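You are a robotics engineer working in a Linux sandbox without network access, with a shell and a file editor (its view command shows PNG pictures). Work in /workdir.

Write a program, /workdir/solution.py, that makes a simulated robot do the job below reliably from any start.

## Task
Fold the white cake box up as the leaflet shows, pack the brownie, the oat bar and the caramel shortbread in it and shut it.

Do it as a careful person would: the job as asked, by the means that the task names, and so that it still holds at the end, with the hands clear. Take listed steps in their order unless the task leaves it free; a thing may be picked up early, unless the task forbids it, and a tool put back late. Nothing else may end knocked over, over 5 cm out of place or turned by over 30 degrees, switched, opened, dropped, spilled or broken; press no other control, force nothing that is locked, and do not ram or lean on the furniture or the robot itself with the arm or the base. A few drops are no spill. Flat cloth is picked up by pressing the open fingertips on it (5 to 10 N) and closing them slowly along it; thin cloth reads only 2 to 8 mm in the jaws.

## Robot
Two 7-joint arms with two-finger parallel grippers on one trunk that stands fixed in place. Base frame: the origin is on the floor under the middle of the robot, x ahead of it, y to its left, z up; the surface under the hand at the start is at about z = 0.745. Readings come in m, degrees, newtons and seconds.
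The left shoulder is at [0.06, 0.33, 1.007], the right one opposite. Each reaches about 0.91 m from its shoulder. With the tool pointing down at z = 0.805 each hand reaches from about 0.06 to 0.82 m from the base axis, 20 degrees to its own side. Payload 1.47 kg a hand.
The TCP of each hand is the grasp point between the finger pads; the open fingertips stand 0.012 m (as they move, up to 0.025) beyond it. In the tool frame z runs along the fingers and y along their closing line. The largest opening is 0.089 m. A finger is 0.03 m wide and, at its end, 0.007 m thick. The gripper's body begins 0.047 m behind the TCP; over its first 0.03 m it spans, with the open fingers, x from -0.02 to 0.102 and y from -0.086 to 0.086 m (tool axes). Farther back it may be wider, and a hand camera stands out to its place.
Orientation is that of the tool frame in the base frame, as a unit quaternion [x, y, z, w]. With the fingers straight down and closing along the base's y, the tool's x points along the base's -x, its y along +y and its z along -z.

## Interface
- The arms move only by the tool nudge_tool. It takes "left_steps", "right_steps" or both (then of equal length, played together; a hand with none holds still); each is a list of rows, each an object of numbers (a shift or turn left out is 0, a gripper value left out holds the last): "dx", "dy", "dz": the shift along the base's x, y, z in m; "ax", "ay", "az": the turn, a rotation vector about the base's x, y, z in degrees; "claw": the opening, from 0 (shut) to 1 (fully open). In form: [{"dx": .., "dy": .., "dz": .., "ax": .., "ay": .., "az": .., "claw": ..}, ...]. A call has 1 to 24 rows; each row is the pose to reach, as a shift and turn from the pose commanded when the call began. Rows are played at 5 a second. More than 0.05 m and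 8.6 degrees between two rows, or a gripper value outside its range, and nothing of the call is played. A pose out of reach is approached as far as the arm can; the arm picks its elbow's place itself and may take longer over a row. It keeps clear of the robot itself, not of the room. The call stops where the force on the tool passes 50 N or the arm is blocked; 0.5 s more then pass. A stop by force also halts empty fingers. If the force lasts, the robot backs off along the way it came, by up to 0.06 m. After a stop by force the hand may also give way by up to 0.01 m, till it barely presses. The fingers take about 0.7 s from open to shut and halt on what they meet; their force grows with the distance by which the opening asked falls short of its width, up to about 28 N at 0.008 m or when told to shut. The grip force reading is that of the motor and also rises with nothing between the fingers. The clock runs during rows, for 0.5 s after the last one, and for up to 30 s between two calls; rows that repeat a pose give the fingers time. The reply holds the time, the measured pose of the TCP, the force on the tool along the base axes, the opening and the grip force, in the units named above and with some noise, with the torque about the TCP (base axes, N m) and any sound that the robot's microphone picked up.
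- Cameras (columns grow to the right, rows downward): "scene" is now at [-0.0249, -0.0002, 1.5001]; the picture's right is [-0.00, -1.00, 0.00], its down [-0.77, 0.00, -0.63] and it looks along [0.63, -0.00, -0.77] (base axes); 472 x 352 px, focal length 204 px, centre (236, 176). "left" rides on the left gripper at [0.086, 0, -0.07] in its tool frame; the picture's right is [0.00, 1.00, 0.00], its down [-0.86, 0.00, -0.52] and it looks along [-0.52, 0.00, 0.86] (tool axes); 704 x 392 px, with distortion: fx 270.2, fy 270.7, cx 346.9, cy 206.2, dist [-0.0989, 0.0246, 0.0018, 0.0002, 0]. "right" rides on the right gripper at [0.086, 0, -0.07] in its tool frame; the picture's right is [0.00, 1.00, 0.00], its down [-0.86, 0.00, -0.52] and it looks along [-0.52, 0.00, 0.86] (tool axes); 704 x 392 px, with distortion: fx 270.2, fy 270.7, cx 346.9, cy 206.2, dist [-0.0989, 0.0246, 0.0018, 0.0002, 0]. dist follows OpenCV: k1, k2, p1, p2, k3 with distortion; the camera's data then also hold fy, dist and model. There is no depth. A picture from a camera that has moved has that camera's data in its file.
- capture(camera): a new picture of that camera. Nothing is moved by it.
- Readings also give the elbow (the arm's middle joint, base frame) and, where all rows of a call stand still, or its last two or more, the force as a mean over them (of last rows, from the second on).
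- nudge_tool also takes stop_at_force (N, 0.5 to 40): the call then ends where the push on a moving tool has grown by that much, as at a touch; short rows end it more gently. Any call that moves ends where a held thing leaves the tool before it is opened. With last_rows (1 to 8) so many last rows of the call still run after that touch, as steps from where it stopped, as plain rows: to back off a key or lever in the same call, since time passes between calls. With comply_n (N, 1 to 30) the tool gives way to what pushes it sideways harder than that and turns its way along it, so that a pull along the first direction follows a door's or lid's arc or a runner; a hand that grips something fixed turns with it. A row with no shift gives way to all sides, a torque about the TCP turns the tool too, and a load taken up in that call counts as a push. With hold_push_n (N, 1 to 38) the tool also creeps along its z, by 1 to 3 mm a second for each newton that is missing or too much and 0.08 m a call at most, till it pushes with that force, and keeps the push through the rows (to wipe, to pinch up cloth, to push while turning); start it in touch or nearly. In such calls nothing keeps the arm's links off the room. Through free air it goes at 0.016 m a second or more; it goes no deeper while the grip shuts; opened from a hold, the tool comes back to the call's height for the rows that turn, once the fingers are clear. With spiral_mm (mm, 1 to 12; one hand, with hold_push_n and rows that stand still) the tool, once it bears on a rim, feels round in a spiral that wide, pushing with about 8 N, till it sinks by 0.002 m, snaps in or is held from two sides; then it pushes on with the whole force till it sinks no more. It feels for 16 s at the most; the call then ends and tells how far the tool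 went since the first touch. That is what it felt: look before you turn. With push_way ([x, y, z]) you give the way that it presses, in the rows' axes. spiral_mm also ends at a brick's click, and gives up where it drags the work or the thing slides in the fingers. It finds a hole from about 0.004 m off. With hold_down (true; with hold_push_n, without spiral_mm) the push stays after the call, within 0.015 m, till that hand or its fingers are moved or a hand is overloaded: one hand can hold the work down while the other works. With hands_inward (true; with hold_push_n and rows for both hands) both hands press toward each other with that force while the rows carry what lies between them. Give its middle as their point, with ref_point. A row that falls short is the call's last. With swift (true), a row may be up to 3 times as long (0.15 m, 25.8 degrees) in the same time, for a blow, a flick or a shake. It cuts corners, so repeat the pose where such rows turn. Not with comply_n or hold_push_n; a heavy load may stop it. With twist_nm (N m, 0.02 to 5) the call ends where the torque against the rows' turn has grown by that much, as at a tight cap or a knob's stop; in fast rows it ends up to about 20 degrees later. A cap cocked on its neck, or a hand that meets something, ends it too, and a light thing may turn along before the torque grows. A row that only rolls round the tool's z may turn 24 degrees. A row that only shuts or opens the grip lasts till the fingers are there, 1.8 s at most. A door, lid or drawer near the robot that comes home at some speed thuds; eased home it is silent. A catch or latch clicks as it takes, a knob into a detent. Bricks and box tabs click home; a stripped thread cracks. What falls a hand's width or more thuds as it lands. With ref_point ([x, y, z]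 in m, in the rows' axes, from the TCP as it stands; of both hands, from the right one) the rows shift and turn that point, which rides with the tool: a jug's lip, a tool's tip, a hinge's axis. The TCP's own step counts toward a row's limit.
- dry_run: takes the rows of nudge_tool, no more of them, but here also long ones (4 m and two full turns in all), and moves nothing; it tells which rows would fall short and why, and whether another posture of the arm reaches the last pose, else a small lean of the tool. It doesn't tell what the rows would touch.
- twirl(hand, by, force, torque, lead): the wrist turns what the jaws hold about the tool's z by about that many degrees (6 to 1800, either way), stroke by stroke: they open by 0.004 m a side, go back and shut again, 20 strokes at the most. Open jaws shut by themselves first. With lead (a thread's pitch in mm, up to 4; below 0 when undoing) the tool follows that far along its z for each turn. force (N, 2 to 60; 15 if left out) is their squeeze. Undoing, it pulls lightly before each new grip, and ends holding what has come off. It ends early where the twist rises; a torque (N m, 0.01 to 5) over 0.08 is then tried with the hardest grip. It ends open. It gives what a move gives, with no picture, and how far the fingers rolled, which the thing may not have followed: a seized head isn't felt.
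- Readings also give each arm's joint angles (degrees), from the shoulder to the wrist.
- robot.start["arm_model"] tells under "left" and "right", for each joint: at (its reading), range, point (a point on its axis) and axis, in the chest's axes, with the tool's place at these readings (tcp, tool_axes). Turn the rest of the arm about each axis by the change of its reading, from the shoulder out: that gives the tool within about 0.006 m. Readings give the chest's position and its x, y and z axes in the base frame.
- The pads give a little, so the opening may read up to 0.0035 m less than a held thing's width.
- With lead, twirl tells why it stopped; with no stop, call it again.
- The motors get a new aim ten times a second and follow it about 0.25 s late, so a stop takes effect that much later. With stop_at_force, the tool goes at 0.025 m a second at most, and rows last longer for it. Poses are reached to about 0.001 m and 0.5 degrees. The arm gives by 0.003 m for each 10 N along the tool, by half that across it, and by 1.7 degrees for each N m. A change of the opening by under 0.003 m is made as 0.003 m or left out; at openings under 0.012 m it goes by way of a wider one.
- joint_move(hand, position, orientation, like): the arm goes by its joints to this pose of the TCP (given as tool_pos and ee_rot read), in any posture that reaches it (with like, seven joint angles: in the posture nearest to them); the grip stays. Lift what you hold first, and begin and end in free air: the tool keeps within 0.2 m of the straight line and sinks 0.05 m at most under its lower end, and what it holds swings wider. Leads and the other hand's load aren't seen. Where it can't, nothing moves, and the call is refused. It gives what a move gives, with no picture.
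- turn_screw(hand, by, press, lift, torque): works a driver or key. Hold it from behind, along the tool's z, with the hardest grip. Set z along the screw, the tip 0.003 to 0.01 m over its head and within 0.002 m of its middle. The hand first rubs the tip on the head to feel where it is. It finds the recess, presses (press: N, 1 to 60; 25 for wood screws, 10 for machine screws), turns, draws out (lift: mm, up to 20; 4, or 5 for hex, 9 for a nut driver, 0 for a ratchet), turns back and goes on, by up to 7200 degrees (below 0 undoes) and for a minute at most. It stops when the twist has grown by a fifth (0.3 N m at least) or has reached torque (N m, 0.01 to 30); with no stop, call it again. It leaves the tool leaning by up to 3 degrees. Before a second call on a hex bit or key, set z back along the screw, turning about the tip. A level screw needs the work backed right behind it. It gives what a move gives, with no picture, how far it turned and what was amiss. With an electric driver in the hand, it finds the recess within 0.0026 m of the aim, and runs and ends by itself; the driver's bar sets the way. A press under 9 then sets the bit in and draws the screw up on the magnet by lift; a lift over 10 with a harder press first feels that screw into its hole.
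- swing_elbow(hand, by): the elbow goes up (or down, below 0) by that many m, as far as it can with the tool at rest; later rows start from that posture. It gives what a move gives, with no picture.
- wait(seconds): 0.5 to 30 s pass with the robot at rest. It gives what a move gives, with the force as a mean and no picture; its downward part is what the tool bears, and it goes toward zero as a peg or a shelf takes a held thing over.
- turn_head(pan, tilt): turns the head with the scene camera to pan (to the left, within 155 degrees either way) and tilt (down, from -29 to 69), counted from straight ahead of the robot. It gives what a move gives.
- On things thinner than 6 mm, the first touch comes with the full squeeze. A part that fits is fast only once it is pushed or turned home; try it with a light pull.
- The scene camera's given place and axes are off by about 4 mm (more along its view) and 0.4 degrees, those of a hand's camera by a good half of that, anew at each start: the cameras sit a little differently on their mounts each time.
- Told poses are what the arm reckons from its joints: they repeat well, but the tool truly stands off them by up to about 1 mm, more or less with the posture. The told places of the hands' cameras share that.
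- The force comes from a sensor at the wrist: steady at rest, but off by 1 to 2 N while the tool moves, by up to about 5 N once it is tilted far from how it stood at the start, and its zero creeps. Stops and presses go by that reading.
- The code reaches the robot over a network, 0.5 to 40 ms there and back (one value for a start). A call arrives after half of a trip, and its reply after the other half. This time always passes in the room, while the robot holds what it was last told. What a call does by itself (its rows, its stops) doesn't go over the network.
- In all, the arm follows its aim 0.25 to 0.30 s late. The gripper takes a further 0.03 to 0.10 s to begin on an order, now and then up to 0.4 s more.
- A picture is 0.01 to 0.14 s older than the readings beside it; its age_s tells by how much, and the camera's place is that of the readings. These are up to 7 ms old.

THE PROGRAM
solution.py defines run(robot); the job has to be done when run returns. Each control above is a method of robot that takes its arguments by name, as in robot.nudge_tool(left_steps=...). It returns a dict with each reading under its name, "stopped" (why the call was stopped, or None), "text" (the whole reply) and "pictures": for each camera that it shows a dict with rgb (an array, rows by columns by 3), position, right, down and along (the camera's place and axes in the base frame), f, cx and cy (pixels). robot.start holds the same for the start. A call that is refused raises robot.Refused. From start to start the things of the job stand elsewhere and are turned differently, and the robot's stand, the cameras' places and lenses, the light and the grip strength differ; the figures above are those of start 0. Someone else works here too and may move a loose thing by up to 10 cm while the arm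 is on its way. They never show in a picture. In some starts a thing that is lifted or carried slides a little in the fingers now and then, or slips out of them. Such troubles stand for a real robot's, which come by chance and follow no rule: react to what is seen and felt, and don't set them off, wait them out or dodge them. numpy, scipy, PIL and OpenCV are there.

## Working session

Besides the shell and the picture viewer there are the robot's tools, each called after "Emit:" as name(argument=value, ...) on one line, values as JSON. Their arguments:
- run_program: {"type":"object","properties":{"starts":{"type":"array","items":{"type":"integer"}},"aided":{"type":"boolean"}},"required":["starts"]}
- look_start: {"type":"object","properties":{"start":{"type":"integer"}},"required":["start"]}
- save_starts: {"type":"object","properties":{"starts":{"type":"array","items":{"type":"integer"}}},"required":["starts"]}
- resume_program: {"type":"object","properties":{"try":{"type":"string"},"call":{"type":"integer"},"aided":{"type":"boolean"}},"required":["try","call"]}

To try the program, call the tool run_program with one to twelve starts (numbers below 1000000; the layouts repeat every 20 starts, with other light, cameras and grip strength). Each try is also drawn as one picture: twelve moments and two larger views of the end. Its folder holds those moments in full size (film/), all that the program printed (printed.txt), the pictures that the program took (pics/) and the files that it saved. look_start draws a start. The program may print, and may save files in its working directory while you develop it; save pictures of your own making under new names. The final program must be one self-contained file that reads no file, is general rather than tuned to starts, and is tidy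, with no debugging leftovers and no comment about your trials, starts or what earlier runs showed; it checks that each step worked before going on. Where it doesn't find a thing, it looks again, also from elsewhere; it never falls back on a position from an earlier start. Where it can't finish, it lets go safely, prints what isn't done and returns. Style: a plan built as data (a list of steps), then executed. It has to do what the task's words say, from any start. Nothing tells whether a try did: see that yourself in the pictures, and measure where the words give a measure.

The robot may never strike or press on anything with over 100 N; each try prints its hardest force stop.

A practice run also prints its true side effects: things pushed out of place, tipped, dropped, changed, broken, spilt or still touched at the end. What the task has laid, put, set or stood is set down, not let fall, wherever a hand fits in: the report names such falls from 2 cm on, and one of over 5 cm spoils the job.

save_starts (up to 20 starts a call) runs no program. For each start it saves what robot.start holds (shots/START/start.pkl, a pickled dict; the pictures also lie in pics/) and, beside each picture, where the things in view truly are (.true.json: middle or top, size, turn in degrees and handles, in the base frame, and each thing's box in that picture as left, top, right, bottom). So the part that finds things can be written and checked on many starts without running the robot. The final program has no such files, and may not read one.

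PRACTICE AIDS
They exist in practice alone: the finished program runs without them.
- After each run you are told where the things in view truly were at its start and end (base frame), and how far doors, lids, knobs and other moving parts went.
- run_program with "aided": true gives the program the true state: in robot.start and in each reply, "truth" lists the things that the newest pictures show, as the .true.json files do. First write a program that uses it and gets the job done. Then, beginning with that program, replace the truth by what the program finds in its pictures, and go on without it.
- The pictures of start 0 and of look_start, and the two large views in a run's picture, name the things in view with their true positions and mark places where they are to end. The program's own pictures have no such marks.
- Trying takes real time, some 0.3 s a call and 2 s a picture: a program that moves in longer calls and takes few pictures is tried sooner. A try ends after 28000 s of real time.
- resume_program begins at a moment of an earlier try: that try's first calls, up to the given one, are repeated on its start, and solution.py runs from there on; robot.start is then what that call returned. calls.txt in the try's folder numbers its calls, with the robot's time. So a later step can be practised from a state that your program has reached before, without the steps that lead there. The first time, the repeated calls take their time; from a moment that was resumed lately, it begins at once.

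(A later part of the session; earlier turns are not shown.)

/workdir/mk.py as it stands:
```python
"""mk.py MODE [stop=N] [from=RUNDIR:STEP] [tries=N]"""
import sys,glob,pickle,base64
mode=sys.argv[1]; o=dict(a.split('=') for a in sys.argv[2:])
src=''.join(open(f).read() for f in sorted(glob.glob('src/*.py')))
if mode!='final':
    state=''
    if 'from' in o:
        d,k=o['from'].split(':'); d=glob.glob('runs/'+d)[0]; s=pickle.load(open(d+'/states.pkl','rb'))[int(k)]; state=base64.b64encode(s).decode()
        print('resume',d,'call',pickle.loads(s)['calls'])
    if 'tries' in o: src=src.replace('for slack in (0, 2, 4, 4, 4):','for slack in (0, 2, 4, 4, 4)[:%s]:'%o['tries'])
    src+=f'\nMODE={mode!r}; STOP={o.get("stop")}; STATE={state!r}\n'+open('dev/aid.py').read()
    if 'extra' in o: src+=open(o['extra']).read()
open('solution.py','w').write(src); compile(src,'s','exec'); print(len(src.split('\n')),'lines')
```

Emit:
run_program(starts=[330,209,107,412], aided=true)

```text
start 330: the program ran to its end; ended at 771 s after 317 calls; force stops 0; side effects: none; picture: runs/090_start330/film.png
truly, at the start (base frame, m): white cake box middle [0.496, -0.081, 0.746], turned 4.0 degrees; brownie middle [0.832, -0.34, 0.765], turned 86.0 degrees; white cake box inside top [0.495, -0.079, 0.748], turned 4.0 degrees; oat bar middle [0.743, -0.327, 0.764], turned 79.0 degrees; caramel shortbread middle [0.653, -0.314, 0.764], turned 84.0 degrees; white cake box back wall middle [0.488, 0.036, 0.746], turned to -0.0 degrees (shut 90.0, open 0.0); white cake box left back ear middle [0.376, 0.028, 0.746], turned to 0.0 degrees (shut 90.0, open 0.0); white cake box left side middle [0.384, -0.089, 0.746], turned to 0.0 degrees (shut 90.0, open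 0.0); white cake box right back ear middle [0.599, 0.043, 0.746], turned to 0.0 degrees (shut 90.0, open 0.0); white cake box left front ear middle [0.392, -0.206, 0.746], turned to -0.0 degrees (shut 90.0, open 0.0); white cake box lid middle [0.48, 0.148, 0.746], turned to 0.0 degrees (shut 90.0, open 0.0); white cake box right side middle [0.608, -0.073, 0.746], turned to 0.0 degrees (shut 90.0, open 0.0); white cake box left lid wing middle [0.378, 0.144, 0.746], turned to 0.0 degrees (shut 90.0, open 0.0); white cake box inner wall middle [0.508, -0.255, 0.746], turned to 0.0 degrees (shut 90.0, open 0.0); white cake box wall top middle [0.506, -0.227, 0.746], turned to -0.0 degrees (shut 90.0, open 0.0); white cake box front wall middle [0.504, -0.198, 0.746], turned to -0.0 degrees (shut 90.0, open 0.0)
truly, at the end (base frame, m): white cake box middle [0.52, 0.169, 0.747], turned -1.0 degrees; white cake box inside top [0.52, 0.17, 0.748], turned -1.0 degrees; oat bar middle [0.743, -0.327, 0.764], turned 79.0 degrees; caramel shortbread middle [0.653, -0.314, 0.764], turned 84.0 degrees; white cake box front wall middle [0.517, 0.051, 0.747], turned to -0.0 degrees (shut 90.0, open 0.0); white cake box wall top middle [0.517, 0.023, 0.747], turned to 1.1 degrees (shut 90.0, open 0.0); white cake box back wall middle [0.523, 0.286, 0.747], turned to -0.0 degrees (shut 90.0, open 0.0); white cake box inner wall middle [0.516, -0.006, 0.747], turned to -0.0 degrees (shut 90.0, open 0.0); white cake box left back ear middle [0.411, 0.288, 0.747], turned to 0.1 degrees (shut 90.0, open 0.0); white cake box left front ear middle [0.405, 0.054, 0.747], turned to 0.0 degrees (shut 90.0, open 0.0); white cake box lid middle [0.526, 0.398, 0.746], turned to 0.0 degrees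 (shut 90.0, open 0.0); white cake box right front ear middle [0.629, 0.048, 0.747], turned to 0.0 degrees (shut 90.0, open 0.0); white cake box right back ear middle [0.635, 0.283, 0.747], turned to 0.1 degrees (shut 90.0, open 0.0); white cake box left side middle [0.408, 0.171, 0.747], turned to 0.2 degrees (shut 90.0, open 0.0); white cake box left lid wing middle [0.424, 0.404, 0.747], turned to 0.5 degrees (shut 90.0, open 0.0); white cake box right side middle [0.632, 0.166, 0.747], turned to 0.1 degrees (shut 90.0, open 0.0)
truly, parts that move: white cake box back wall turns from 90 (shut) to 0 (open) degrees: -0 at the start, -0 to -0 on the way, -0 at the end; white cake box left back ear turns from 90 (shut) to 0 (open) degrees: 0 at the start, 0 to 0.2 on the way, 0.1 at the end; white cake box left side turns from 90 (shut) to 0 (open) degrees: 0 at the start, 0 to 0.2 on the way, 0.2 at the end; white cake box right back ear turns from 90 (shut) to 0 (open) degrees: 0 at the start, 0 to 0.1 on the way, 0.1 at the end; white cake box left front ear turns from 90 (shut) to 0 (open) degrees: -0 at the start, -0 to 0.1 on the way, 0 at the end; white cake box lid turns from 90 (shut) to 0 (open) degrees: 0 at the start, 0 to 0 on the way, 0 at the end; white cake box right side turns from 90 (shut) to 0 (open) degrees: 0 at the start, 0 to 0.1 on the way, 0.1 at the end; white cake box left lid wing turns from 90 (shut) to 0 (open) degrees: 0 at the start, 0 to 0.7 on the way, 0.5 at the end
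{'A': (36, 0, 0.86), 'B': (36, 0, 0.77), 'C': (36, 0, 0.85)}

start 209: the program ran to its end; ended at 727 s after 297 calls; force stops 0; side effects: none; picture: runs/090_start209/film.png
truly, at the start (base frame, m): white cake box middle [0.45, 0.085, 0.746], turned 1.0 degrees; brownie middle [0.52, -0.225, 0.765], turned -96.0 degrees; white cake box inside top [0.45, 0.086, 0.748], turned 1.0 degrees; oat bar middle [0.609, -0.242, 0.764], turned -103.0 degrees; caramel shortbread middle [0.697, -0.258, 0.764], turned -98.0 degrees; white cake box left side middle [0.338, 0.083, 0.746], turned to -0.0 degrees (shut 90.0, open 0.0); white cake box left front ear middle [0.341, -0.035, 0.746], turned to -0.0 degrees (shut 90.0, open 0.0); white cake box front wall middle [0.452, -0.032, 0.746], turned to -0.0 degrees (shut 90.0, open 0.0); white cake box wall top middle [0.453, -0.061, 0.746], turned to -0.0 degrees (shut 90.0, open 0.0); white cake box inner wall middle [0.454, -0.09, 0.746], turned to 0.0 degrees (shut 90.0, open 0.0); white cake box left back ear middle [0.336, 0.199, 0.746], turned to 0.0 degrees (shut 90.0, open 0.0); white cake box back wall middle [0.448, 0.202, 0.746], turned to -0.0 degrees (shut 90.0, open 0.0); white cake box right side middle [0.563, 0.087, 0.746], turned to 0.0 degrees (shut 90.0, open 0.0); white cake box right front ear middle [0.564, -0.031, 0.746], turned to -0.0 degrees (shut 90.0, open 0.0); serving slate middle [0.609, -0.242, 0.749], turned -100.0 degrees; white cake box right back ear middle [0.56, 0.204, 0.746], turned to 0.0 degrees (shut 90.0, open 0.0)
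truly, at the end (base frame, m): white cake box middle [0.521, 0.168, 0.747], turned -2.0 degrees; brownie middle [0.52, -0.225, 0.765], turned -96.0 degrees; white cake box inside top [0.521, 0.17, 0.748], turned -2.0 degrees; oat bar middle [0.609, -0.242, 0.764], turned -103.0 degrees; caramel shortbread middle [0.697, -0.258, 0.764], turned -98.0 degrees; white cake box front wall middle [0.517, 0.051, 0.747], turned to -0.0 degrees (shut 90.0, open 0.0); white cake box wall top middle [0.516, 0.022, 0.747], turned to 0.9 degrees (shut 90.0, open 0.0); white cake box back wall middle [0.525, 0.285, 0.747], turned to -0.0 degrees (shut 90.0, open 0.0); white cake box inner wall middle [0.515, -0.007, 0.747], turned to -0.0 degrees (shut 90.0, open 0.0); white cake box left back ear middle [0.413, 0.288, 0.747], turned to 0.1 degrees (shut 90.0, open 0.0); white cake box left front ear middle [0.405, 0.054, 0.747], turned to 0.0 degrees (shut 90.0, open 0.0); white cake box right front ear middle [0.629, 0.047, 0.747], turned to 0.0 degrees (shut 90.0, open 0.0); white cake box lid middle [0.529, 0.397, 0.746], turned to 0.0 degrees (shut 90.0, open 0.0); white cake box right back ear middle [0.637, 0.281, 0.747], turned to 0.1 degrees (shut 90.0, open 0.0); white cake box left side middle [0.409, 0.172, 0.747], turned to 0.2 degrees (shut 90.0, open 0.0); white cake box left lid wing middle [0.427, 0.404, 0.747], turned to 0.6 degrees (shut 90.0, open 0.0)
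truly, parts that move: white cake box left side turns from 90 (shut) to 0 (open) degrees: -0 at the start, -0 to 0.2 on the way, 0.2 at the end; white cake box left front ear turns from 90 (shut) to 0 (open) degrees: -0 at the start, -0 to 0.1 on the way, 0 at the end; white cake box front wall turns from 90 (shut) to 0 (open) degrees: -0 at the start, -0.1 to -0 on the way, -0 at the end; white cake box wall top turns from 90 (shut) to 0 (open) degrees: -0 at the start, -0 to 1 on the way, 0.9 at the end; white cake box inner wall turns from 90 (shut) to 0 (open) degrees: 0 at the start, 0 to 0 on the way, -0 at the end; white cake box left back ear turns from 90 (shut) to 0 (open) degrees: 0 at the start, 0 to 0.1 on the way, 0.1 at the end; white cake box back wall turns from 90 (shut) to 0 (open) degrees: -0 at the start, -0 to -0 on the way, -0 at the end; white cake box right side turns from 90 (shut) to 0 (open) degrees: 0 at the start, 0 to 0.2 on the way, 0.2 at the end
{'A': (36, 0, 0.86), 'B': (36, 0, 0.78), 'C': (36, 0, 0.84)}

start 107: the program ran to its end; ended at 724 s after 297 calls; force stops 0; side effects: none; picture: runs/090_start107/film.png
truly, at the start (base frame, m): white cake box middle [0.448, 0.197, 0.746], turned -15.0 degrees; brownie middle [0.566, -0.061, 0.765], turned -164.0 degrees; white cake box inside top [0.448, 0.198, 0.748], turned -15.0 degrees; oat bar middle [0.585, -0.149, 0.764], turned -171.0 degrees; caramel shortbread middle [0.604, -0.237, 0.764], turned -166.0 degrees; white cake box back wall middle [0.479, 0.31, 0.746], turned to -0.0 degrees (shut 90.0, open 0.0); white cake box right side middle [0.556, 0.167, 0.746], turned to 0.0 degrees (shut 90.0, open 0.0); white cake box left side middle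 [0.34, 0.226, 0.746], turned to 0.0 degrees (shut 90.0, open 0.0); white cake box right back ear middle [0.587, 0.279, 0.746], turned to 0.0 degrees (shut 90.0, open 0.0); white cake box left back ear middle [0.371, 0.339, 0.746], turned to 0.0 degrees (shut 90.0, open 0.0); white cake box front wall middle [0.417, 0.084, 0.746], turned to -0.0 degrees (shut 90.0, open 0.0); white cake box lid middle [0.509, 0.418, 0.746], turned to 0.0 degrees (shut 90.0, open 0.0); white cake box wall top middle [0.409, 0.056, 0.746], turned to -0.0 degrees (shut 90.0, open 0.0); white cake box right front ear middle [0.525, 0.054, 0.746], turned to -0.0 degrees (shut 90.0, open 0.0); white cake box left front ear middle [0.309, 0.113, 0.746], turned to -0.0 degrees (shut 90.0, open 0.0); serving slate middle [0.585, -0.149, 0.749], turned -168.0 degrees
truly, at the end (base frame, m): white cake box middle [0.44, 0.198, 0.747], turned -2.0 degrees; brownie middle [0.566, -0.061, 0.765], turned -164.0 degrees; white cake box inside top [0.44, 0.2, 0.748], turned -2.0 degrees; oat bar middle [0.585, -0.149, 0.764], turned -171.0 degrees; caramel shortbread middle [0.604, -0.237, 0.764], turned -166.0 degrees; white cake box wall top middle [0.435, 0.052, 0.747], turned to 1.2 degrees (shut 90.0, open 0.0); white cake box front wall middle [0.436, 0.081, 0.747], turned to -0.0 degrees (shut 90.0, open 0.0); white cake box back wall middle [0.444, 0.315, 0.746], turned to 0.0 degrees (shut 90.0, open 0.0); white cake box inner wall middle [0.435, 0.023, 0.747], turned to -0.0 degrees (shut 90.0, open 0.0); white cake box left back ear middle [0.332, 0.318, 0.747], turned to 0.1 degrees (shut 90.0, open 0.0); white cake box left front ear middle [0.324, 0.084, 0.747], turned to 0.0 degrees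 (shut 90.0, open 0.0); white cake box right front ear middle [0.548, 0.077, 0.747], turned to 0.0 degrees (shut 90.0, open 0.0); white cake box lid middle [0.447, 0.427, 0.746], turned to -0.0 degrees (shut 90.0, open 0.0); white cake box right back ear middle [0.555, 0.311, 0.747], turned to 0.1 degrees (shut 90.0, open 0.0); white cake box left side middle [0.328, 0.201, 0.747], turned to 0.2 degrees (shut 90.0, open 0.0); white cake box left lid wing middle [0.345, 0.434, 0.747], turned to 0.4 degrees (shut 90.0, open 0.0)
truly, parts that move: white cake box back wall turns from 90 (shut) to 0 (open) degrees: -0 at the start, -0 to -0 on the way, 0 at the end; white cake box right side turns from 90 (shut) to 0 (open) degrees: 0 at the start, 0 to 0.1 on the way, 0.1 at the end; white cake box left side turns from 90 (shut) to 0 (open) degrees: 0 at the start, 0 to 0.2 on the way, 0.2 at the end; white cake box right back ear turns from 90 (shut) to 0 (open) degrees: 0 at the start, 0 to 0.1 on the way, 0.1 at the end; white cake box left back ear turns from 90 (shut) to 0 (open) degrees: 0 at the start, 0 to 0.2 on the way, 0.1 at the end; white cake box front wall turns from 90 (shut) to 0 (open) degrees: -0 at the start, -0.1 to -0 on the way, -0 at the end; white cake box lid turns from 90 (shut) to 0 (open) degrees: 0 at the start, 0 to 0.1 on the way, -0 at the end; white cake box wall top turns from 90 (shut) to 0 (open) degrees: -0 at the start, -0 to 1.3 on the way, 1.2 at the end
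{'A': (36, 0, 0.85), 'B': (36, 0, 0.76), 'C': (36, 0, 0.85)}

start 412: the program ran to its end; ended at 739 s after 307 calls; force stops 0; side effects: none; picture: runs/090_start412/film.png
truly, at the start (base frame, m): white cake box middle [0.493, 0.122, 0.746], turned 7.0 degrees; brownie middle [0.394, -0.374, 0.765], turned -8.0 degrees; white cake box inside top [0.493, 0.124, 0.748], turned 7.0 degrees; oat bar middle [0.412, -0.286, 0.764], turned -15.0 degrees; caramel shortbread middle [0.43, -0.198, 0.764], turned -10.0 degrees; white cake box left front ear middle [0.397, -0.009, 0.746], turned to -0.0 degrees (shut 90.0, open 0.0); white cake box left side middle [0.382, 0.108, 0.746], turned to 0.0 degrees (shut 90.0, open 0.0); white cake box front wall middle [0.508, 0.006, 0.746], turned to -0.0 degrees (shut 90.0, open 0.0); serving slate middle [0.412, -0.286, 0.749], turned -12.0 degrees; white cake box wall top middle [0.512, -0.023, 0.746], turned to -0.0 degrees (shut 90.0, open 0.0); white cake box inner wall middle [0.515, -0.051, 0.746], turned to 0.0 degrees (shut 90.0, open 0.0); white cake box left back ear middle [0.368, 0.224, 0.746], turned to 0.0 degrees (shut 90.0, open 0.0); white cake box back wall middle [0.479, 0.238, 0.746], turned to -0.0 degrees (shut 90.0, open 0.0); white cake box right front ear middle [0.619, 0.019, 0.746], turned to -0.0 degrees (shut 90.0, open 0.0); white cake box right side middle [0.605, 0.136, 0.746], turned to 0.0 degrees (shut 90.0, open 0.0); white cake box right back ear middle [0.59, 0.252, 0.746], turned to 0.0 degrees (shut 90.0, open 0.0)
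truly, at the end (base frame, m): white cake box middle [0.437, 0.169, 0.747], turned -2.0 degrees; brownie middle [0.394, -0.374, 0.765], turned -8.0 degrees; white cake box inside top [0.437, 0.17, 0.748], turned -2.0 degrees; oat bar middle [0.412, -0.286, 0.764], turned -15.0 degrees; caramel shortbread middle [0.43, -0.198, 0.764], turned -10.0 degrees; white cake box wall top middle [0.433, 0.022, 0.747], turned to 1.1 degrees (shut 90.0, open 0.0); white cake box front wall middle [0.434, 0.051, 0.747], turned to -0.0 degrees (shut 90.0, open 0.0); white cake box back wall middle [0.441, 0.286, 0.746], turned to 0.0 degrees (shut 90.0, open 0.0); white cake box inner wall middle [0.432, -0.006, 0.747], turned to -0.0 degrees (shut 90.0, open 0.0); white cake box left back ear middle [0.329, 0.289, 0.747], turned to 0.1 degrees (shut 90.0, open 0.0); white cake box left front ear middle [0.322, 0.054, 0.747], turned to 0.0 degrees (shut 90.0, open 0.0); white cake box right front ear middle [0.546, 0.048, 0.747], turned to 0.0 degrees (shut 90.0, open 0.0); white cake box lid middle [0.444, 0.398, 0.746], turned to 0.0 degrees (shut 90.0, open 0.0); white cake box right back ear middle [0.553, 0.282, 0.747], turned to 0.1 degrees (shut 90.0, open 0.0); white cake box left side middle [0.325, 0.172, 0.747], turned to 0.1 degrees (shut 90.0, open 0.0); white cake box left lid wing middle [0.342, 0.404, 0.747], turned to 0.2 degrees (shut 90.0, open 0.0)
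truly, parts that move: white cake box left front ear turns from 90 (shut) to 0 (open) degrees: -0 at the start, -0 to 0.1 on the way, 0 at the end; white cake box left side turns from 90 (shut) to 0 (open) degrees: 0 at the start, 0 to 0.2 on the way, 0.1 at the end; white cake box front wall turns from 90 (shut) to 0 (open) degrees: -0 at the start, -0.1 to -0 on the way, -0 at the end; white cake box wall top turns from 90 (shut) to 0 (open) degrees: -0 at the start, -0 to 1.2 on the way, 1.1 at the end; white cake box inner wall turns from 90 (shut) to 0 (open) degrees: 0 at the start, 0 to 0 on the way, -0 at the end; white cake box left back ear turns from 90 (shut) to 0 (open) degrees: 0 at the start, 0 to 0.2 on the way, 0.1 at the end; white cake box back wall turns from 90 (shut) to 0 (open) degrees: -0 at the start, -0 to -0 on the way, 0 at the end; white cake box right front ear turns from 90 (shut) to 0 (open) degrees: -0 at the start, -0 to 0.1 on the way, 0 at the end
{'A': (36, 0, 0.86), 'B': (36, 0, 0.77), 'C': (36, 0, 0.85)}
```

```bash
cd /workdir; python3 mk.py vision; cat mg.py | head -30
```

```text
1668 lines
import sys,re,glob,collections,numpy as np
S=collections.defaultdict(lambda: collections.defaultdict(list))
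for d in sorted(sum((glob.glob('runs/'+a+'*') for a in sys.argv[1:]),[])):
    try: L=open(d+'/log.txt').read().split('\n')
    except: continue
    step=None; last=None; n=0; F=0; t=0; E=0
    for l in L+['== 99 end']:
        if l.startswith('== '):
            if step is not None:
                S[step]['F'].append(F); S[step]['calls'].append(n); S[step]['tilt'].append(t); S[step]['err'].append(E)
                for k,a,e in re.findall(r'(\w+)=(-?[\d.]+)([+-][\d.]+)',last or ''): S[step][k].append(float(a)); S[step]['d'+k].append(float(e))
            step=int(l.split()[1]); last=None; n=0; F=0; t=0; E=0
        elif 'look' in l[:10]:
            last=l; E=max(E,np.abs(np.array(re.search(r'err \[(.*?)\]',l)[1].split(),float)[:2]).max())
        else:
            n+=1
            for f in re.findall(r'F\[(.*?)\]',l): F=max(F,np.linalg.norm(np.array(f.split(),float)))
            m=re.search(r'\] t(\d+)',l); t=max(t,int(m[1]) if m else 0)
for s,v in S.items(): print(s,' '.join('%s %.0f..%.0f'%(k,min(x),max(x)) if k not in('F','tilt','err') else '%s %.0f'%(k,max(x)) for k,x in v.items()))
```

Emit:
run_program(starts=[413,414,415,416,417,418,419,420,426,427,428,432], aided=true)

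```text
start 413: the program ran to its end; ended at 755 s after 463 calls; force stops 0; side effects: none; picture: runs/091_start413/film.png
truly, at the start (base frame, m): white cake box middle [0.467, 0.101, 0.746], turned 11.0 degrees; brownie middle [0.746, -0.171, 0.765], turned 98.0 degrees; white cake box inside top [0.466, 0.103, 0.748], turned 11.0 degrees; oat bar middle [0.657, -0.177, 0.764], turned 91.0 degrees; caramel shortbread middle [0.567, -0.184, 0.764], turned 96.0 degrees; white cake box back wall middle [0.445, 0.216, 0.746], turned to -0.0 degrees (shut 90.0, open 0.0); white cake box left side middle [0.356, 0.08, 0.746], turned to 0.0 degrees (shut 90.0, open 0.0); white cake box right side middle [0.577, 0.122, 0.746], turned to 0.0 degrees (shut 90.0, open 0.0); white cake box left back ear middle [0.335, 0.195, 0.746], turned to 0.0 degrees (shut 90.0, open 0.0); white cake box front wall middle [0.488, -0.014, 0.746], turned to -0.0 degrees (shut 90.0, open 0.0); white cake box right back ear middle [0.555, 0.237, 0.746], turned to 0.0 degrees (shut 90.0, open 0.0); white cake box left front ear middle [0.378, -0.035, 0.746], turned to -0.0 degrees (shut 90.0, open 0.0); white cake box wall top middle [0.494, -0.043, 0.746], turned to -0.0 degrees (shut 90.0, open 0.0); white cake box right front ear middle [0.598, 0.006, 0.746], turned to -0.0 degrees (shut 90.0, open 0.0); white cake box inner wall middle [0.499, -0.071, 0.746], turned to -0.0 degrees (shut 90.0, open 0.0); white cake box lid middle [0.424, 0.326, 0.746], turned to 0.0 degrees (shut 90.0, open 0.0)
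truly, at the end (base frame, m): white cake box middle [0.497, 0.15, 0.746], turned -2.0 degrees; white cake box wall top middle [0.493, 0.062, 0.798], turned to 80.0 degrees (shut 90.0, open 0.0); white cake box lid flap middle [0.494, 0.07, 0.776], turned to 87.7 degrees (shut 90.0, open 0.0); white cake box front wall middle [0.493, 0.059, 0.772], turned to 89.5 degrees (shut 90.0, open 0.0); white cake box back wall middle [0.5, 0.243, 0.772], turned to 88.0 degrees (shut 90.0, open 0.0); white cake box inner wall middle [0.494, 0.066, 0.774], turned to 99.1 degrees (shut 90.0, open 0.0); white cake box right front ear middle [0.551, 0.06, 0.772], turned to 89.6 degrees (shut 90.0, open 0.0); white cake box right back ear middle [0.558, 0.237, 0.772], turned to 89.5 degrees (shut 90.0, open 0.0); white cake box lid middle [0.497, 0.157, 0.797], turned to 92.2 degrees (shut 90.0, open 0.0); white cake box right lid wing middle [0.578, 0.151, 0.777], turned to 91.2 degrees (shut 90.0, open 0.0); white cake box right side middle [0.583, 0.147, 0.772], turned to 89.3 degrees (shut 90.0, open 0.0); white cake box left side middle [0.41, 0.153, 0.772], turned to 89.3 degrees (shut 90.0, open 0.0); serving slate middle [0.657, -0.177, 0.749], turned 94.0 degrees; cake box leaflet middle [0.846, 0.223, 0.878], turned -98.0 degrees
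truly, parts that move: white cake box back wall turns from 90 (shut) to 0 (open) degrees: -0 at the start, -0.3 to 90.5 on the way, 88 at the end; white cake box left side turns from 90 (shut) to 0 (open) degrees: 0 at the start, 0 to 161.2 on the way, 89.3 at the end; white cake box right side turns from 90 (shut) to 0 (open) degrees: 0 at the start, 0 to 160.8 on the way, 89.3 at the end; white cake box left back ear turns from 90 (shut) to 0 (open) degrees: 0 at the start, -78.3 to 154.9 on the way, 89.5 at the end; white cake box front wall turns from 90 (shut) to 0 (open) degrees: -0 at the start, -0.1 to 90.6 on the way, 89.5 at the end; white cake box right back ear turns from 90 (shut) to 0 (open) degrees: 0 at the start, -77.1 to 90 on the way, 89.5 at the end; white cake box left front ear turns from 90 (shut) to 0 (open) degrees: -0 at the start, -78.3 to 157.4 on the way, 89.6 at the end; white cake box wall top turns from 90 (shut) to 0 (open) degrees: -0 at the start, -0 to 82.2 on the way, 80 at the end
END None

start 414: the program ran to its end; ended at 740 s after 462 calls; force stops 0; side effects: none; picture: runs/091_start414/film.png
truly, at the start (base frame, m): white cake box middle [0.442, 0.145, 0.746], turned 1.0 degrees; brownie middle [0.635, -0.179, 0.765], turned -31.0 degrees; white cake box inside top [0.442, 0.147, 0.748], turned 1.0 degrees; oat bar middle [0.687, -0.105, 0.764], turned -38.0 degrees; caramel shortbread middle [0.738, -0.031, 0.764], turned -33.0 degrees; white cake box back wall middle [0.439, 0.262, 0.746], turned to -0.0 degrees (shut 90.0, open 0.0); white cake box right back ear middle [0.551, 0.265, 0.746], turned to 0.0 degrees (shut 90.0, open 0.0); white cake box right side middle [0.554, 0.148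, 0.746], turned to 0.0 degrees (shut 90.0, open 0.0); white cake box lid middle [0.436, 0.374, 0.746], turned to 0.0 degrees (shut 90.0, open 0.0); white cake box left back ear middle [0.327, 0.259, 0.746], turned to 0.0 degrees (shut 90.0, open 0.0); white cake box right lid wing middle [0.538, 0.38, 0.746], turned to 0.0 degrees (shut 90.0, open 0.0); white cake box left side middle [0.33, 0.142, 0.746], turned to -0.0 degrees (shut 90.0, open 0.0); white cake box left lid wing middle [0.334, 0.375, 0.746], turned to 0.0 degrees (shut 90.0, open 0.0); white cake box front wall middle [0.445, 0.028, 0.746], turned to -0.0 degrees (shut 90.0, open 0.0); white cake box right front ear middle [0.557, 0.031, 0.746], turned to -0.0 degrees (shut 90.0, open 0.0); white cake box lid flap middle [0.434, 0.482, 0.746], turned to 0.0 degrees (shut 90.0, open 0.0)
truly, at the end (base frame, m): white cake box middle [0.482, 0.149, 0.746], turned 1.0 degrees; white cake box wall top middle [0.483, 0.06, 0.798], turned to 80.2 degrees (shut 90.0, open 0.0); white cake box front wall middle [0.483, 0.057, 0.772], turned to 89.5 degrees (shut 90.0, open 0.0); white cake box lid flap middle [0.483, 0.068, 0.776], turned to 88.1 degrees (shut 90.0, open 0.0); white cake box inner wall middle [0.483, 0.064, 0.774], turned to 98.9 degrees (shut 90.0, open 0.0); white cake box back wall middle [0.481, 0.241, 0.772], turned to 88.5 degrees (shut 90.0, open 0.0); white cake box right front ear middle [0.541, 0.061, 0.772], turned to 89.6 degrees (shut 90.0, open 0.0); white cake box right back ear middle [0.539, 0.238, 0.772], turned to 89.5 degrees (shut 90.0, open 0.0); white cake box lid middle [0.482, 0.155, 0.797], turned to 91.8 degrees (shut 90.0, open 0.0); white cake box left lid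 wing middle [0.4, 0.151, 0.777], turned to 90.6 degrees (shut 90.0, open 0.0); white cake box right lid wing middle [0.563, 0.153, 0.777], turned to 90.9 degrees (shut 90.0, open 0.0); white cake box left side middle [0.395, 0.148, 0.772], turned to 89.3 degrees (shut 90.0, open 0.0); white cake box right side middle [0.569, 0.15, 0.772], turned to 89.3 degrees (shut 90.0, open 0.0); serving slate middle [0.687, -0.105, 0.749], turned -35.0 degrees; cake box leaflet middle [0.804, 0.383, 0.878], turned -92.0 degrees
truly, parts that move: white cake box back wall turns from 90 (shut) to 0 (open) degrees: -0 at the start, -0.5 to 90.5 on the way, 88.5 at the end; white cake box right back ear turns from 90 (shut) to 0 (open) degrees: 0 at the start, -77.1 to 90.4 on the way, 89.5 at the end; white cake box right side turns from 90 (shut) to 0 (open) degrees: 0 at the start, 0 to 160.8 on the way, 89.3 at the end; white cake box lid turns from 90 (shut) to 0 (open) degrees: 0 at the start, -0.4 to 91.8 on the way, 91.8 at the end; white cake box left back ear turns from 90 (shut) to 0 (open) degrees: 0 at the start, -78.5 to 155.7 on the way, 89.5 at the end; white cake box right lid wing turns from 90 (shut) to 0 (open) degrees: 0 at the start, 0 to 172 on the way, 90.9 at the end; white cake box left side turns from 90 (shut) to 0 (open) degrees: -0 at the start, -0 to 161.2 on the way, 89.3 at the end; white cake box left lid wing turns from 90 (shut) to 0 (open) degrees: 0 at the start, 0 to 172 on the way, 90.6 at the end
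END None

start 415: the program ran to its end; ended at 739 s after 453 calls; force stops 0; side effects: none; picture: runs/091_start415/film.png
truly, at the start (base frame, m): white cake box middle [0.495, 0.09, 0.746], turned -15.0 degrees; brownie middle [0.773, -0.32, 0.765], turned 43.0 degrees; white cake box inside top [0.496, 0.092, 0.748], turned -15.0 degrees; oat bar middle [0.716, -0.251, 0.764], turned 36.0 degrees; caramel shortbread middle [0.659, -0.181, 0.764], turned 41.0 degrees; white cake box left side middle [0.387, 0.12, 0.746], turned to 0.0 degrees (shut 90.0, open 0.0); white cake box left front ear middle [0.356, 0.006, 0.746], turned to -0.0 degrees (shut 90.0, open 0.0); white cake box left back ear middle [0.418, 0.232, 0.746], turned to 0.0 degrees (shut 90.0, open 0.0); white cake box inner wall middle [0.449, -0.078, 0.746], turned to 0.0 degrees (shut 90.0, open 0.0); white cake box front wall middle [0.464, -0.023, 0.746], turned to -0.0 degrees (shut 90.0, open 0.0); white cake box back wall middle [0.526, 0.203, 0.746], turned to -0.0 degrees (shut 90.0, open 0.0); white cake box wall top middle [0.456, -0.051, 0.746], turned to -0.0 degrees (shut 90.0, open 0.0); serving slate middle [0.716, -0.251, 0.749], turned 39.0 degrees; white cake box right front ear middle [0.572, -0.053, 0.746], turned to -0.0 degrees (shut 90.0, open 0.0); white cake box right side middle [0.603, 0.06, 0.746], turned to 0.0 degrees (shut 90.0, open 0.0); white cake box left lid wing middle [0.459, 0.341, 0.746], turned to 0.0 degrees (shut 90.0, open 0.0)
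truly, at the end (base frame, m): white cake box middle [0.495, 0.146, 0.746], turned -1.0 degrees; white cake box wall top middle [0.493, 0.058, 0.798], turned to 77.6 degrees (shut 90.0, open 0.0); white cake box front wall middle [0.493, 0.055, 0.772], turned to 89.6 degrees (shut 90.0, open 0.0); white cake box back wall middle [0.497, 0.238, 0.772], turned to 90.0 degrees (shut 90.0, open 0.0); white cake box lid flap middle [0.493, 0.065, 0.775], turned to 89.8 degrees (shut 90.0, open 0.0); white cake box inner wall middle [0.493, 0.062, 0.774], turned to 101.4 degrees (shut 90.0, open 0.0); white cake box right front ear middle [0.55, 0.057, 0.772], turned to 89.6 degrees (shut 90.0, open 0.0); white cake box right back ear middle [0.555, 0.233, 0.772], turned to 89.6 degrees (shut 90.0, open 0.0); white cake box lid middle [0.495, 0.151, 0.797], turned to 90.4 degrees (shut 90.0, open 0.0); white cake box left lid wing middle [0.413, 0.15, 0.777], turned to 90.2 degrees (shut 90.0, open 0.0); white cake box right lid wing middle [0.576, 0.146, 0.777], turned to 92.0 degrees (shut 90.0, open 0.0); white cake box right side middle [0.582, 0.144, 0.772], turned to 89.2 degrees (shut 90.0, open 0.0); white cake box left side middle [0.408, 0.148, 0.772], turned to 89.2 degrees (shut 90.0, open 0.0); cake box leaflet middle [0.831, 0.207, 0.878], turned -88.0 degrees; serving slate middle [0.716, -0.251, 0.749], turned 39.0 degrees
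truly, parts that move: white cake box left side turns from 90 (shut) to 0 (open) degrees: 0 at the start, 0 to 161.3 on the way, 89.2 at the end; white cake box left front ear turns from 90 (shut) to 0 (open) degrees: -0 at the start, -78.7 to 157.2 on the way, 89.6 at the end; white cake box left back ear turns from 90 (shut) to 0 (open) degrees: 0 at the start, -78.6 to 155.7 on the way, 89.6 at the end; white cake box inner wall turns from 90 (shut) to 0 (open) degrees: 0 at the start, 0 to 125.4 on the way, 101.4 at the end; white cake box front wall turns from 90 (shut) to 0 (open) degrees: -0 at the start, -0 to 90.6 on the way, 89.6 at the end; white cake box back wall turns from 90 (shut) to 0 (open) degrees: -0 at the start, -0.6 to 90.5 on the way, 90 at the end; white cake box wall top turns from 90 (shut) to 0 (open) degrees: -0 at the start, -0 to 79.8 on the way, 77.6 at the end; white cake box right front ear turns from 90 (shut) to 0 (open) degrees: -0 at the start, -76.8 to 90.5 on the way, 89.6 at the end
END None

start 416: the program ran to its end; ended at 761 s after 452 calls; force stops 0; side effects: none; picture: runs/091_start416/film.png
truly, at the start (base frame, m): white cake box middle [0.509, 0.02, 0.746], turned 9.0 degrees; brownie middle [0.789, -0.193, 0.765], turned 158.0 degrees; white cake box inside top [0.509, 0.022, 0.748], turned 9.0 degrees; oat bar middle [0.749, -0.273, 0.764], turned 151.0 degrees; caramel shortbread middle [0.709, -0.354, 0.764], turned 156.0 degrees; white cake box back wall middle [0.49, 0.136, 0.746], turned to -0.0 degrees (shut 90.0, open 0.0); white cake box left back ear middle [0.379, 0.117, 0.746], turned to 0.0 degrees (shut 90.0, open 0.0); white cake box left side middle [0.398, 0.002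, 0.746], turned to -0.0 degrees (shut 90.0, open 0.0); white cake box right back ear middle [0.6, 0.154, 0.746], turned to 0.0 degrees (shut 90.0, open 0.0); white cake box lid middle [0.471, 0.247, 0.746], turned to 0.0 degrees (shut 90.0, open 0.0); white cake box right side middle [0.62, 0.039, 0.746], turned to 0.0 degrees (shut 90.0, open 0.0); white cake box left lid wing middle [0.37, 0.233, 0.746], turned to 0.0 degrees (shut 90.0, open 0.0); white cake box front wall middle [0.528, -0.095, 0.746], turned to -0.0 degrees (shut 90.0, open 0.0); white cake box left front ear middle [0.418, -0.114, 0.746], turned to -0.0 degrees (shut 90.0, open 0.0); white cake box right lid wing middle [0.571, 0.267, 0.746], turned to 0.0 degrees (shut 90.0, open 0.0); white cake box wall top middle [0.533, -0.124, 0.746], turned to -0.0 degrees (shut 90.0, open 0.0)
truly, at the end (base frame, m): white cake box middle [0.489, 0.143, 0.746], turned -1.0 degrees; white cake box wall top middle [0.487, 0.055, 0.798], turned to 79.8 degrees (shut 90.0, open 0.0); white cake box back wall middle [0.491, 0.235, 0.772], turned to 90.0 degrees (shut 90.0, open 0.0); white cake box lid flap middle [0.487, 0.062, 0.776], turned to 90.1 degrees (shut 90.0, open 0.0); white cake box front wall middle [0.487, 0.051, 0.772], turned to 89.5 degrees (shut 90.0, open 0.0); white cake box inner wall middle [0.487, 0.058, 0.774], turned to 99.3 degrees (shut 90.0, open 0.0); white cake box right back ear middle [0.549, 0.23, 0.772], turned to 89.6 degrees (shut 90.0, open 0.0); white cake box right front ear middle [0.545, 0.054, 0.772], turned to 89.6 degrees (shut 90.0, open 0.0); white cake box lid middle [0.489, 0.148, 0.798], turned to 90.0 degrees (shut 90.0, open 0.0); white cake box right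 lid wing middle [0.571, 0.143, 0.778], turned to 90.5 degrees (shut 90.0, open 0.0); white cake box left lid wing middle [0.407, 0.146, 0.778], turned to 90.6 degrees (shut 90.0, open 0.0); white cake box right side middle [0.576, 0.141, 0.772], turned to 89.2 degrees (shut 90.0, open 0.0); white cake box left side middle [0.402, 0.145, 0.772], turned to 89.2 degrees (shut 90.0, open 0.0); cake box leaflet middle [0.866, 0.181, 0.878], turned -98.0 degrees; serving slate middle [0.749, -0.273, 0.749], turned 154.0 degrees
truly, parts that move: white cake box back wall turns from 90 (shut) to 0 (open) degrees: -0 at the start, -0.8 to 90.5 on the way, 90 at the end; white cake box left back ear turns from 90 (shut) to 0 (open) degrees: 0 at the start, -78.7 to 156.4 on the way, 90 at the end; white cake box left side turns from 90 (shut) to 0 (open) degrees: -0 at the start, -0.3 to 161.3 on the way, 89.2 at the end; white cake box right back ear turns from 90 (shut) to 0 (open) degrees: 0 at the start, -75.8 to 90.1 on the way, 89.6 at the end; white cake box lid turns from 90 (shut) to 0 (open) degrees: 0 at the start, -0.3 to 90 on the way, 90 at the end; white cake box right side turns from 90 (shut) to 0 (open) degrees: 0 at the start, 0 to 160.5 on the way, 89.2 at the end; white cake box left lid wing turns from 90 (shut) to 0 (open) degrees: 0 at the start, 0 to 172 on the way, 90.6 at the end; white cake box front wall turns from 90 (shut) to 0 (open) degrees: -0 at the start, -0 to 90.6 on the way, 89.5 at the end
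END None

start 417: the program ran to its end; ended at 785 s after 491 calls; force stops 0; side effects: none; picture: runs/091_start417/film.png
truly, at the start (base frame, m): white cake box middle [0.475, 0.294, 0.746], turned -2.0 degrees; brownie middle [0.709, -0.081, 0.765], turned 134.0 degrees; white cake box inside top [0.475, 0.295, 0.748], turned -2.0 degrees; oat bar middle [0.64, -0.139, 0.764], turned 127.0 degrees; caramel shortbread middle [0.571, -0.196, 0.764], turned 132.0 degrees; white cake box front wall middle [0.471, 0.176, 0.746], turned to -0.0 degrees (shut 90.0, open 0.0); white cake box wall top middle [0.47, 0.148, 0.746], turned to -0.0 degrees (shut 90.0, open 0.0); white cake box left front ear middle [0.359, 0.18, 0.746], turned to -0.0 degrees (shut 90.0, open 0.0); white cake box inner wall middle [0.469, 0.119, 0.746], turned to 0.0 degrees (shut 90.0, open 0.0); white cake box left side middle [0.362, 0.297, 0.746], turned to 0.0 degrees (shut 90.0, open 0.0); serving slate middle [0.64, -0.139, 0.749], turned 130.0 degrees; white cake box right front ear middle [0.583, 0.173, 0.746], turned to -0.0 degrees (shut 90.0, open 0.0); white cake box right side middle [0.587, 0.29, 0.746], turned to 0.0 degrees (shut 90.0, open 0.0); white cake box back wall middle [0.478, 0.411, 0.746], turned to -0.0 degrees (shut 90.0, open 0.0); white cake box left back ear middle [0.366, 0.414, 0.746], turned to 0.0 degrees (shut 90.0, open 0.0); white cake box right back ear middle [0.59, 0.407, 0.746], turned to 0.0 degrees (shut 90.0, open 0.0)
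truly, at the end (base frame, m): white cake box middle [0.47, 0.154, 0.746], turned 1.0 degrees; white cake box wall top middle [0.473, 0.065, 0.798], turned to 79.2 degrees (shut 90.0, open 0.0); white cake box back wall middle [0.468, 0.245, 0.772], turned to 90.0 degrees (shut 90.0, open 0.0); white cake box lid flap middle [0.472, 0.073, 0.776], turned to 90.0 degrees (shut 90.0, open 0.0); white cake box front wall middle [0.473, 0.062, 0.772], turned to 89.5 degrees (shut 90.0, open 0.0); white cake box inner wall middle [0.473, 0.069, 0.774], turned to 99.8 degrees (shut 90.0, open 0.0); white cake box right back ear middle [0.526, 0.244, 0.772], turned to 89.6 degrees (shut 90.0, open 0.0); white cake box right front ear middle [0.53, 0.067, 0.772], turned to 89.6 degrees (shut 90.0, open 0.0); white cake box lid middle [0.47, 0.159, 0.797], turned to 90.2 degrees (shut 90.0, open 0.0); white cake box left lid wing middle [0.389, 0.153, 0.777], turned to 90.5 degrees (shut 90.0, open 0.0); white cake box right lid wing middle [0.552, 0.158, 0.777], turned to 90.6 degrees (shut 90.0, open 0.0); white cake box left side middle [0.384, 0.152, 0.772], turned to 89.2 degrees (shut 90.0, open 0.0); white cake box right side middle [0.557, 0.156, 0.772], turned to 89.2 degrees (shut 90.0, open 0.0); serving slate middle [0.64, -0.139, 0.749], turned 130.0 degrees; cake box leaflet middle [0.778, 0.295, 0.878], turned -97.0 degrees
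truly, parts that move: white cake box front wall turns from 90 (shut) to 0 (open) degrees: -0 at the start, -0.1 to 90.6 on the way, 89.5 at the end; white cake box wall top turns from 90 (shut) to 0 (open) degrees: -0 at the start, -0.2 to 81.3 on the way, 79.2 at the end; white cake box left front ear turns from 90 (shut) to 0 (open) degrees: -0 at the start, -78.6 to 156.5 on the way, 89.6 at the end; white cake box inner wall turns from 90 (shut) to 0 (open) degrees: 0 at the start, 0 to 126.2 on the way, 99.8 at the end; white cake box left side turns from 90 (shut) to 0 (open) degrees: 0 at the start, 0 to 161.2 on the way, 89.2 at the end; white cake box right front ear turns from 90 (shut) to 0 (open) degrees: -0 at the start, -76.8 to 90.4 on the way, 89.6 at the end; white cake box right side turns from 90 (shut) to 0 (open) degrees: 0 at the start, 0 to 160.7 on the way, 89.2 at the end; white cake box back wall turns from 90 (shut) to 0 (open) degrees: -0 at the start, -0.7 to 90.5 on the way, 90 at the end
END None

start 418: the program ran to its end; ended at 761 s after 479 calls; force stops 0; side effects: none; picture: runs/091_start418/film.png
truly, at the start (base frame, m): white cake box middle [0.53, 0.135, 0.746], turned 11.0 degrees; brownie middle [0.585, -0.178, 0.765], turned -158.0 degrees; white cake box inside top [0.529, 0.137, 0.748], turned 11.0 degrees; oat bar middle [0.613, -0.264, 0.764], turned -165.0 degrees; caramel shortbread middle [0.641, -0.349, 0.764], turned -160.0 degrees; white cake box left side middle [0.419, 0.114, 0.746], turned to 0.0 degrees (shut 90.0, open 0.0); white cake box left back ear middle [0.398, 0.229, 0.746], turned to 0.0 degrees (shut 90.0, open 0.0); white cake box left front ear middle [0.441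, -0.001, 0.746], turned to -0.0 degrees (shut 90.0, open 0.0); white cake box back wall middle [0.508, 0.25, 0.746], turned to -0.0 degrees (shut 90.0, open 0.0); white cake box front wall middle [0.551, 0.02, 0.746], turned to -0.0 degrees (shut 90.0, open 0.0); white cake box wall top middle [0.557, -0.008, 0.746], turned to -0.0 degrees (shut 90.0, open 0.0); white cake box left lid wing middle [0.386, 0.345, 0.746], turned to 0.0 degrees (shut 90.0, open 0.0); white cake box inner wall middle [0.562, -0.036, 0.746], turned to 0.0 degrees (shut 90.0, open 0.0); white cake box lid middle [0.487, 0.361, 0.746], turned to 0.0 degrees (shut 90.0, open 0.0); white cake box right side middle [0.64, 0.156, 0.746], turned to 0.0 degrees (shut 90.0, open 0.0); white cake box right back ear middle [0.618, 0.271, 0.746], turned to 0.0 degrees (shut 90.0, open 0.0)
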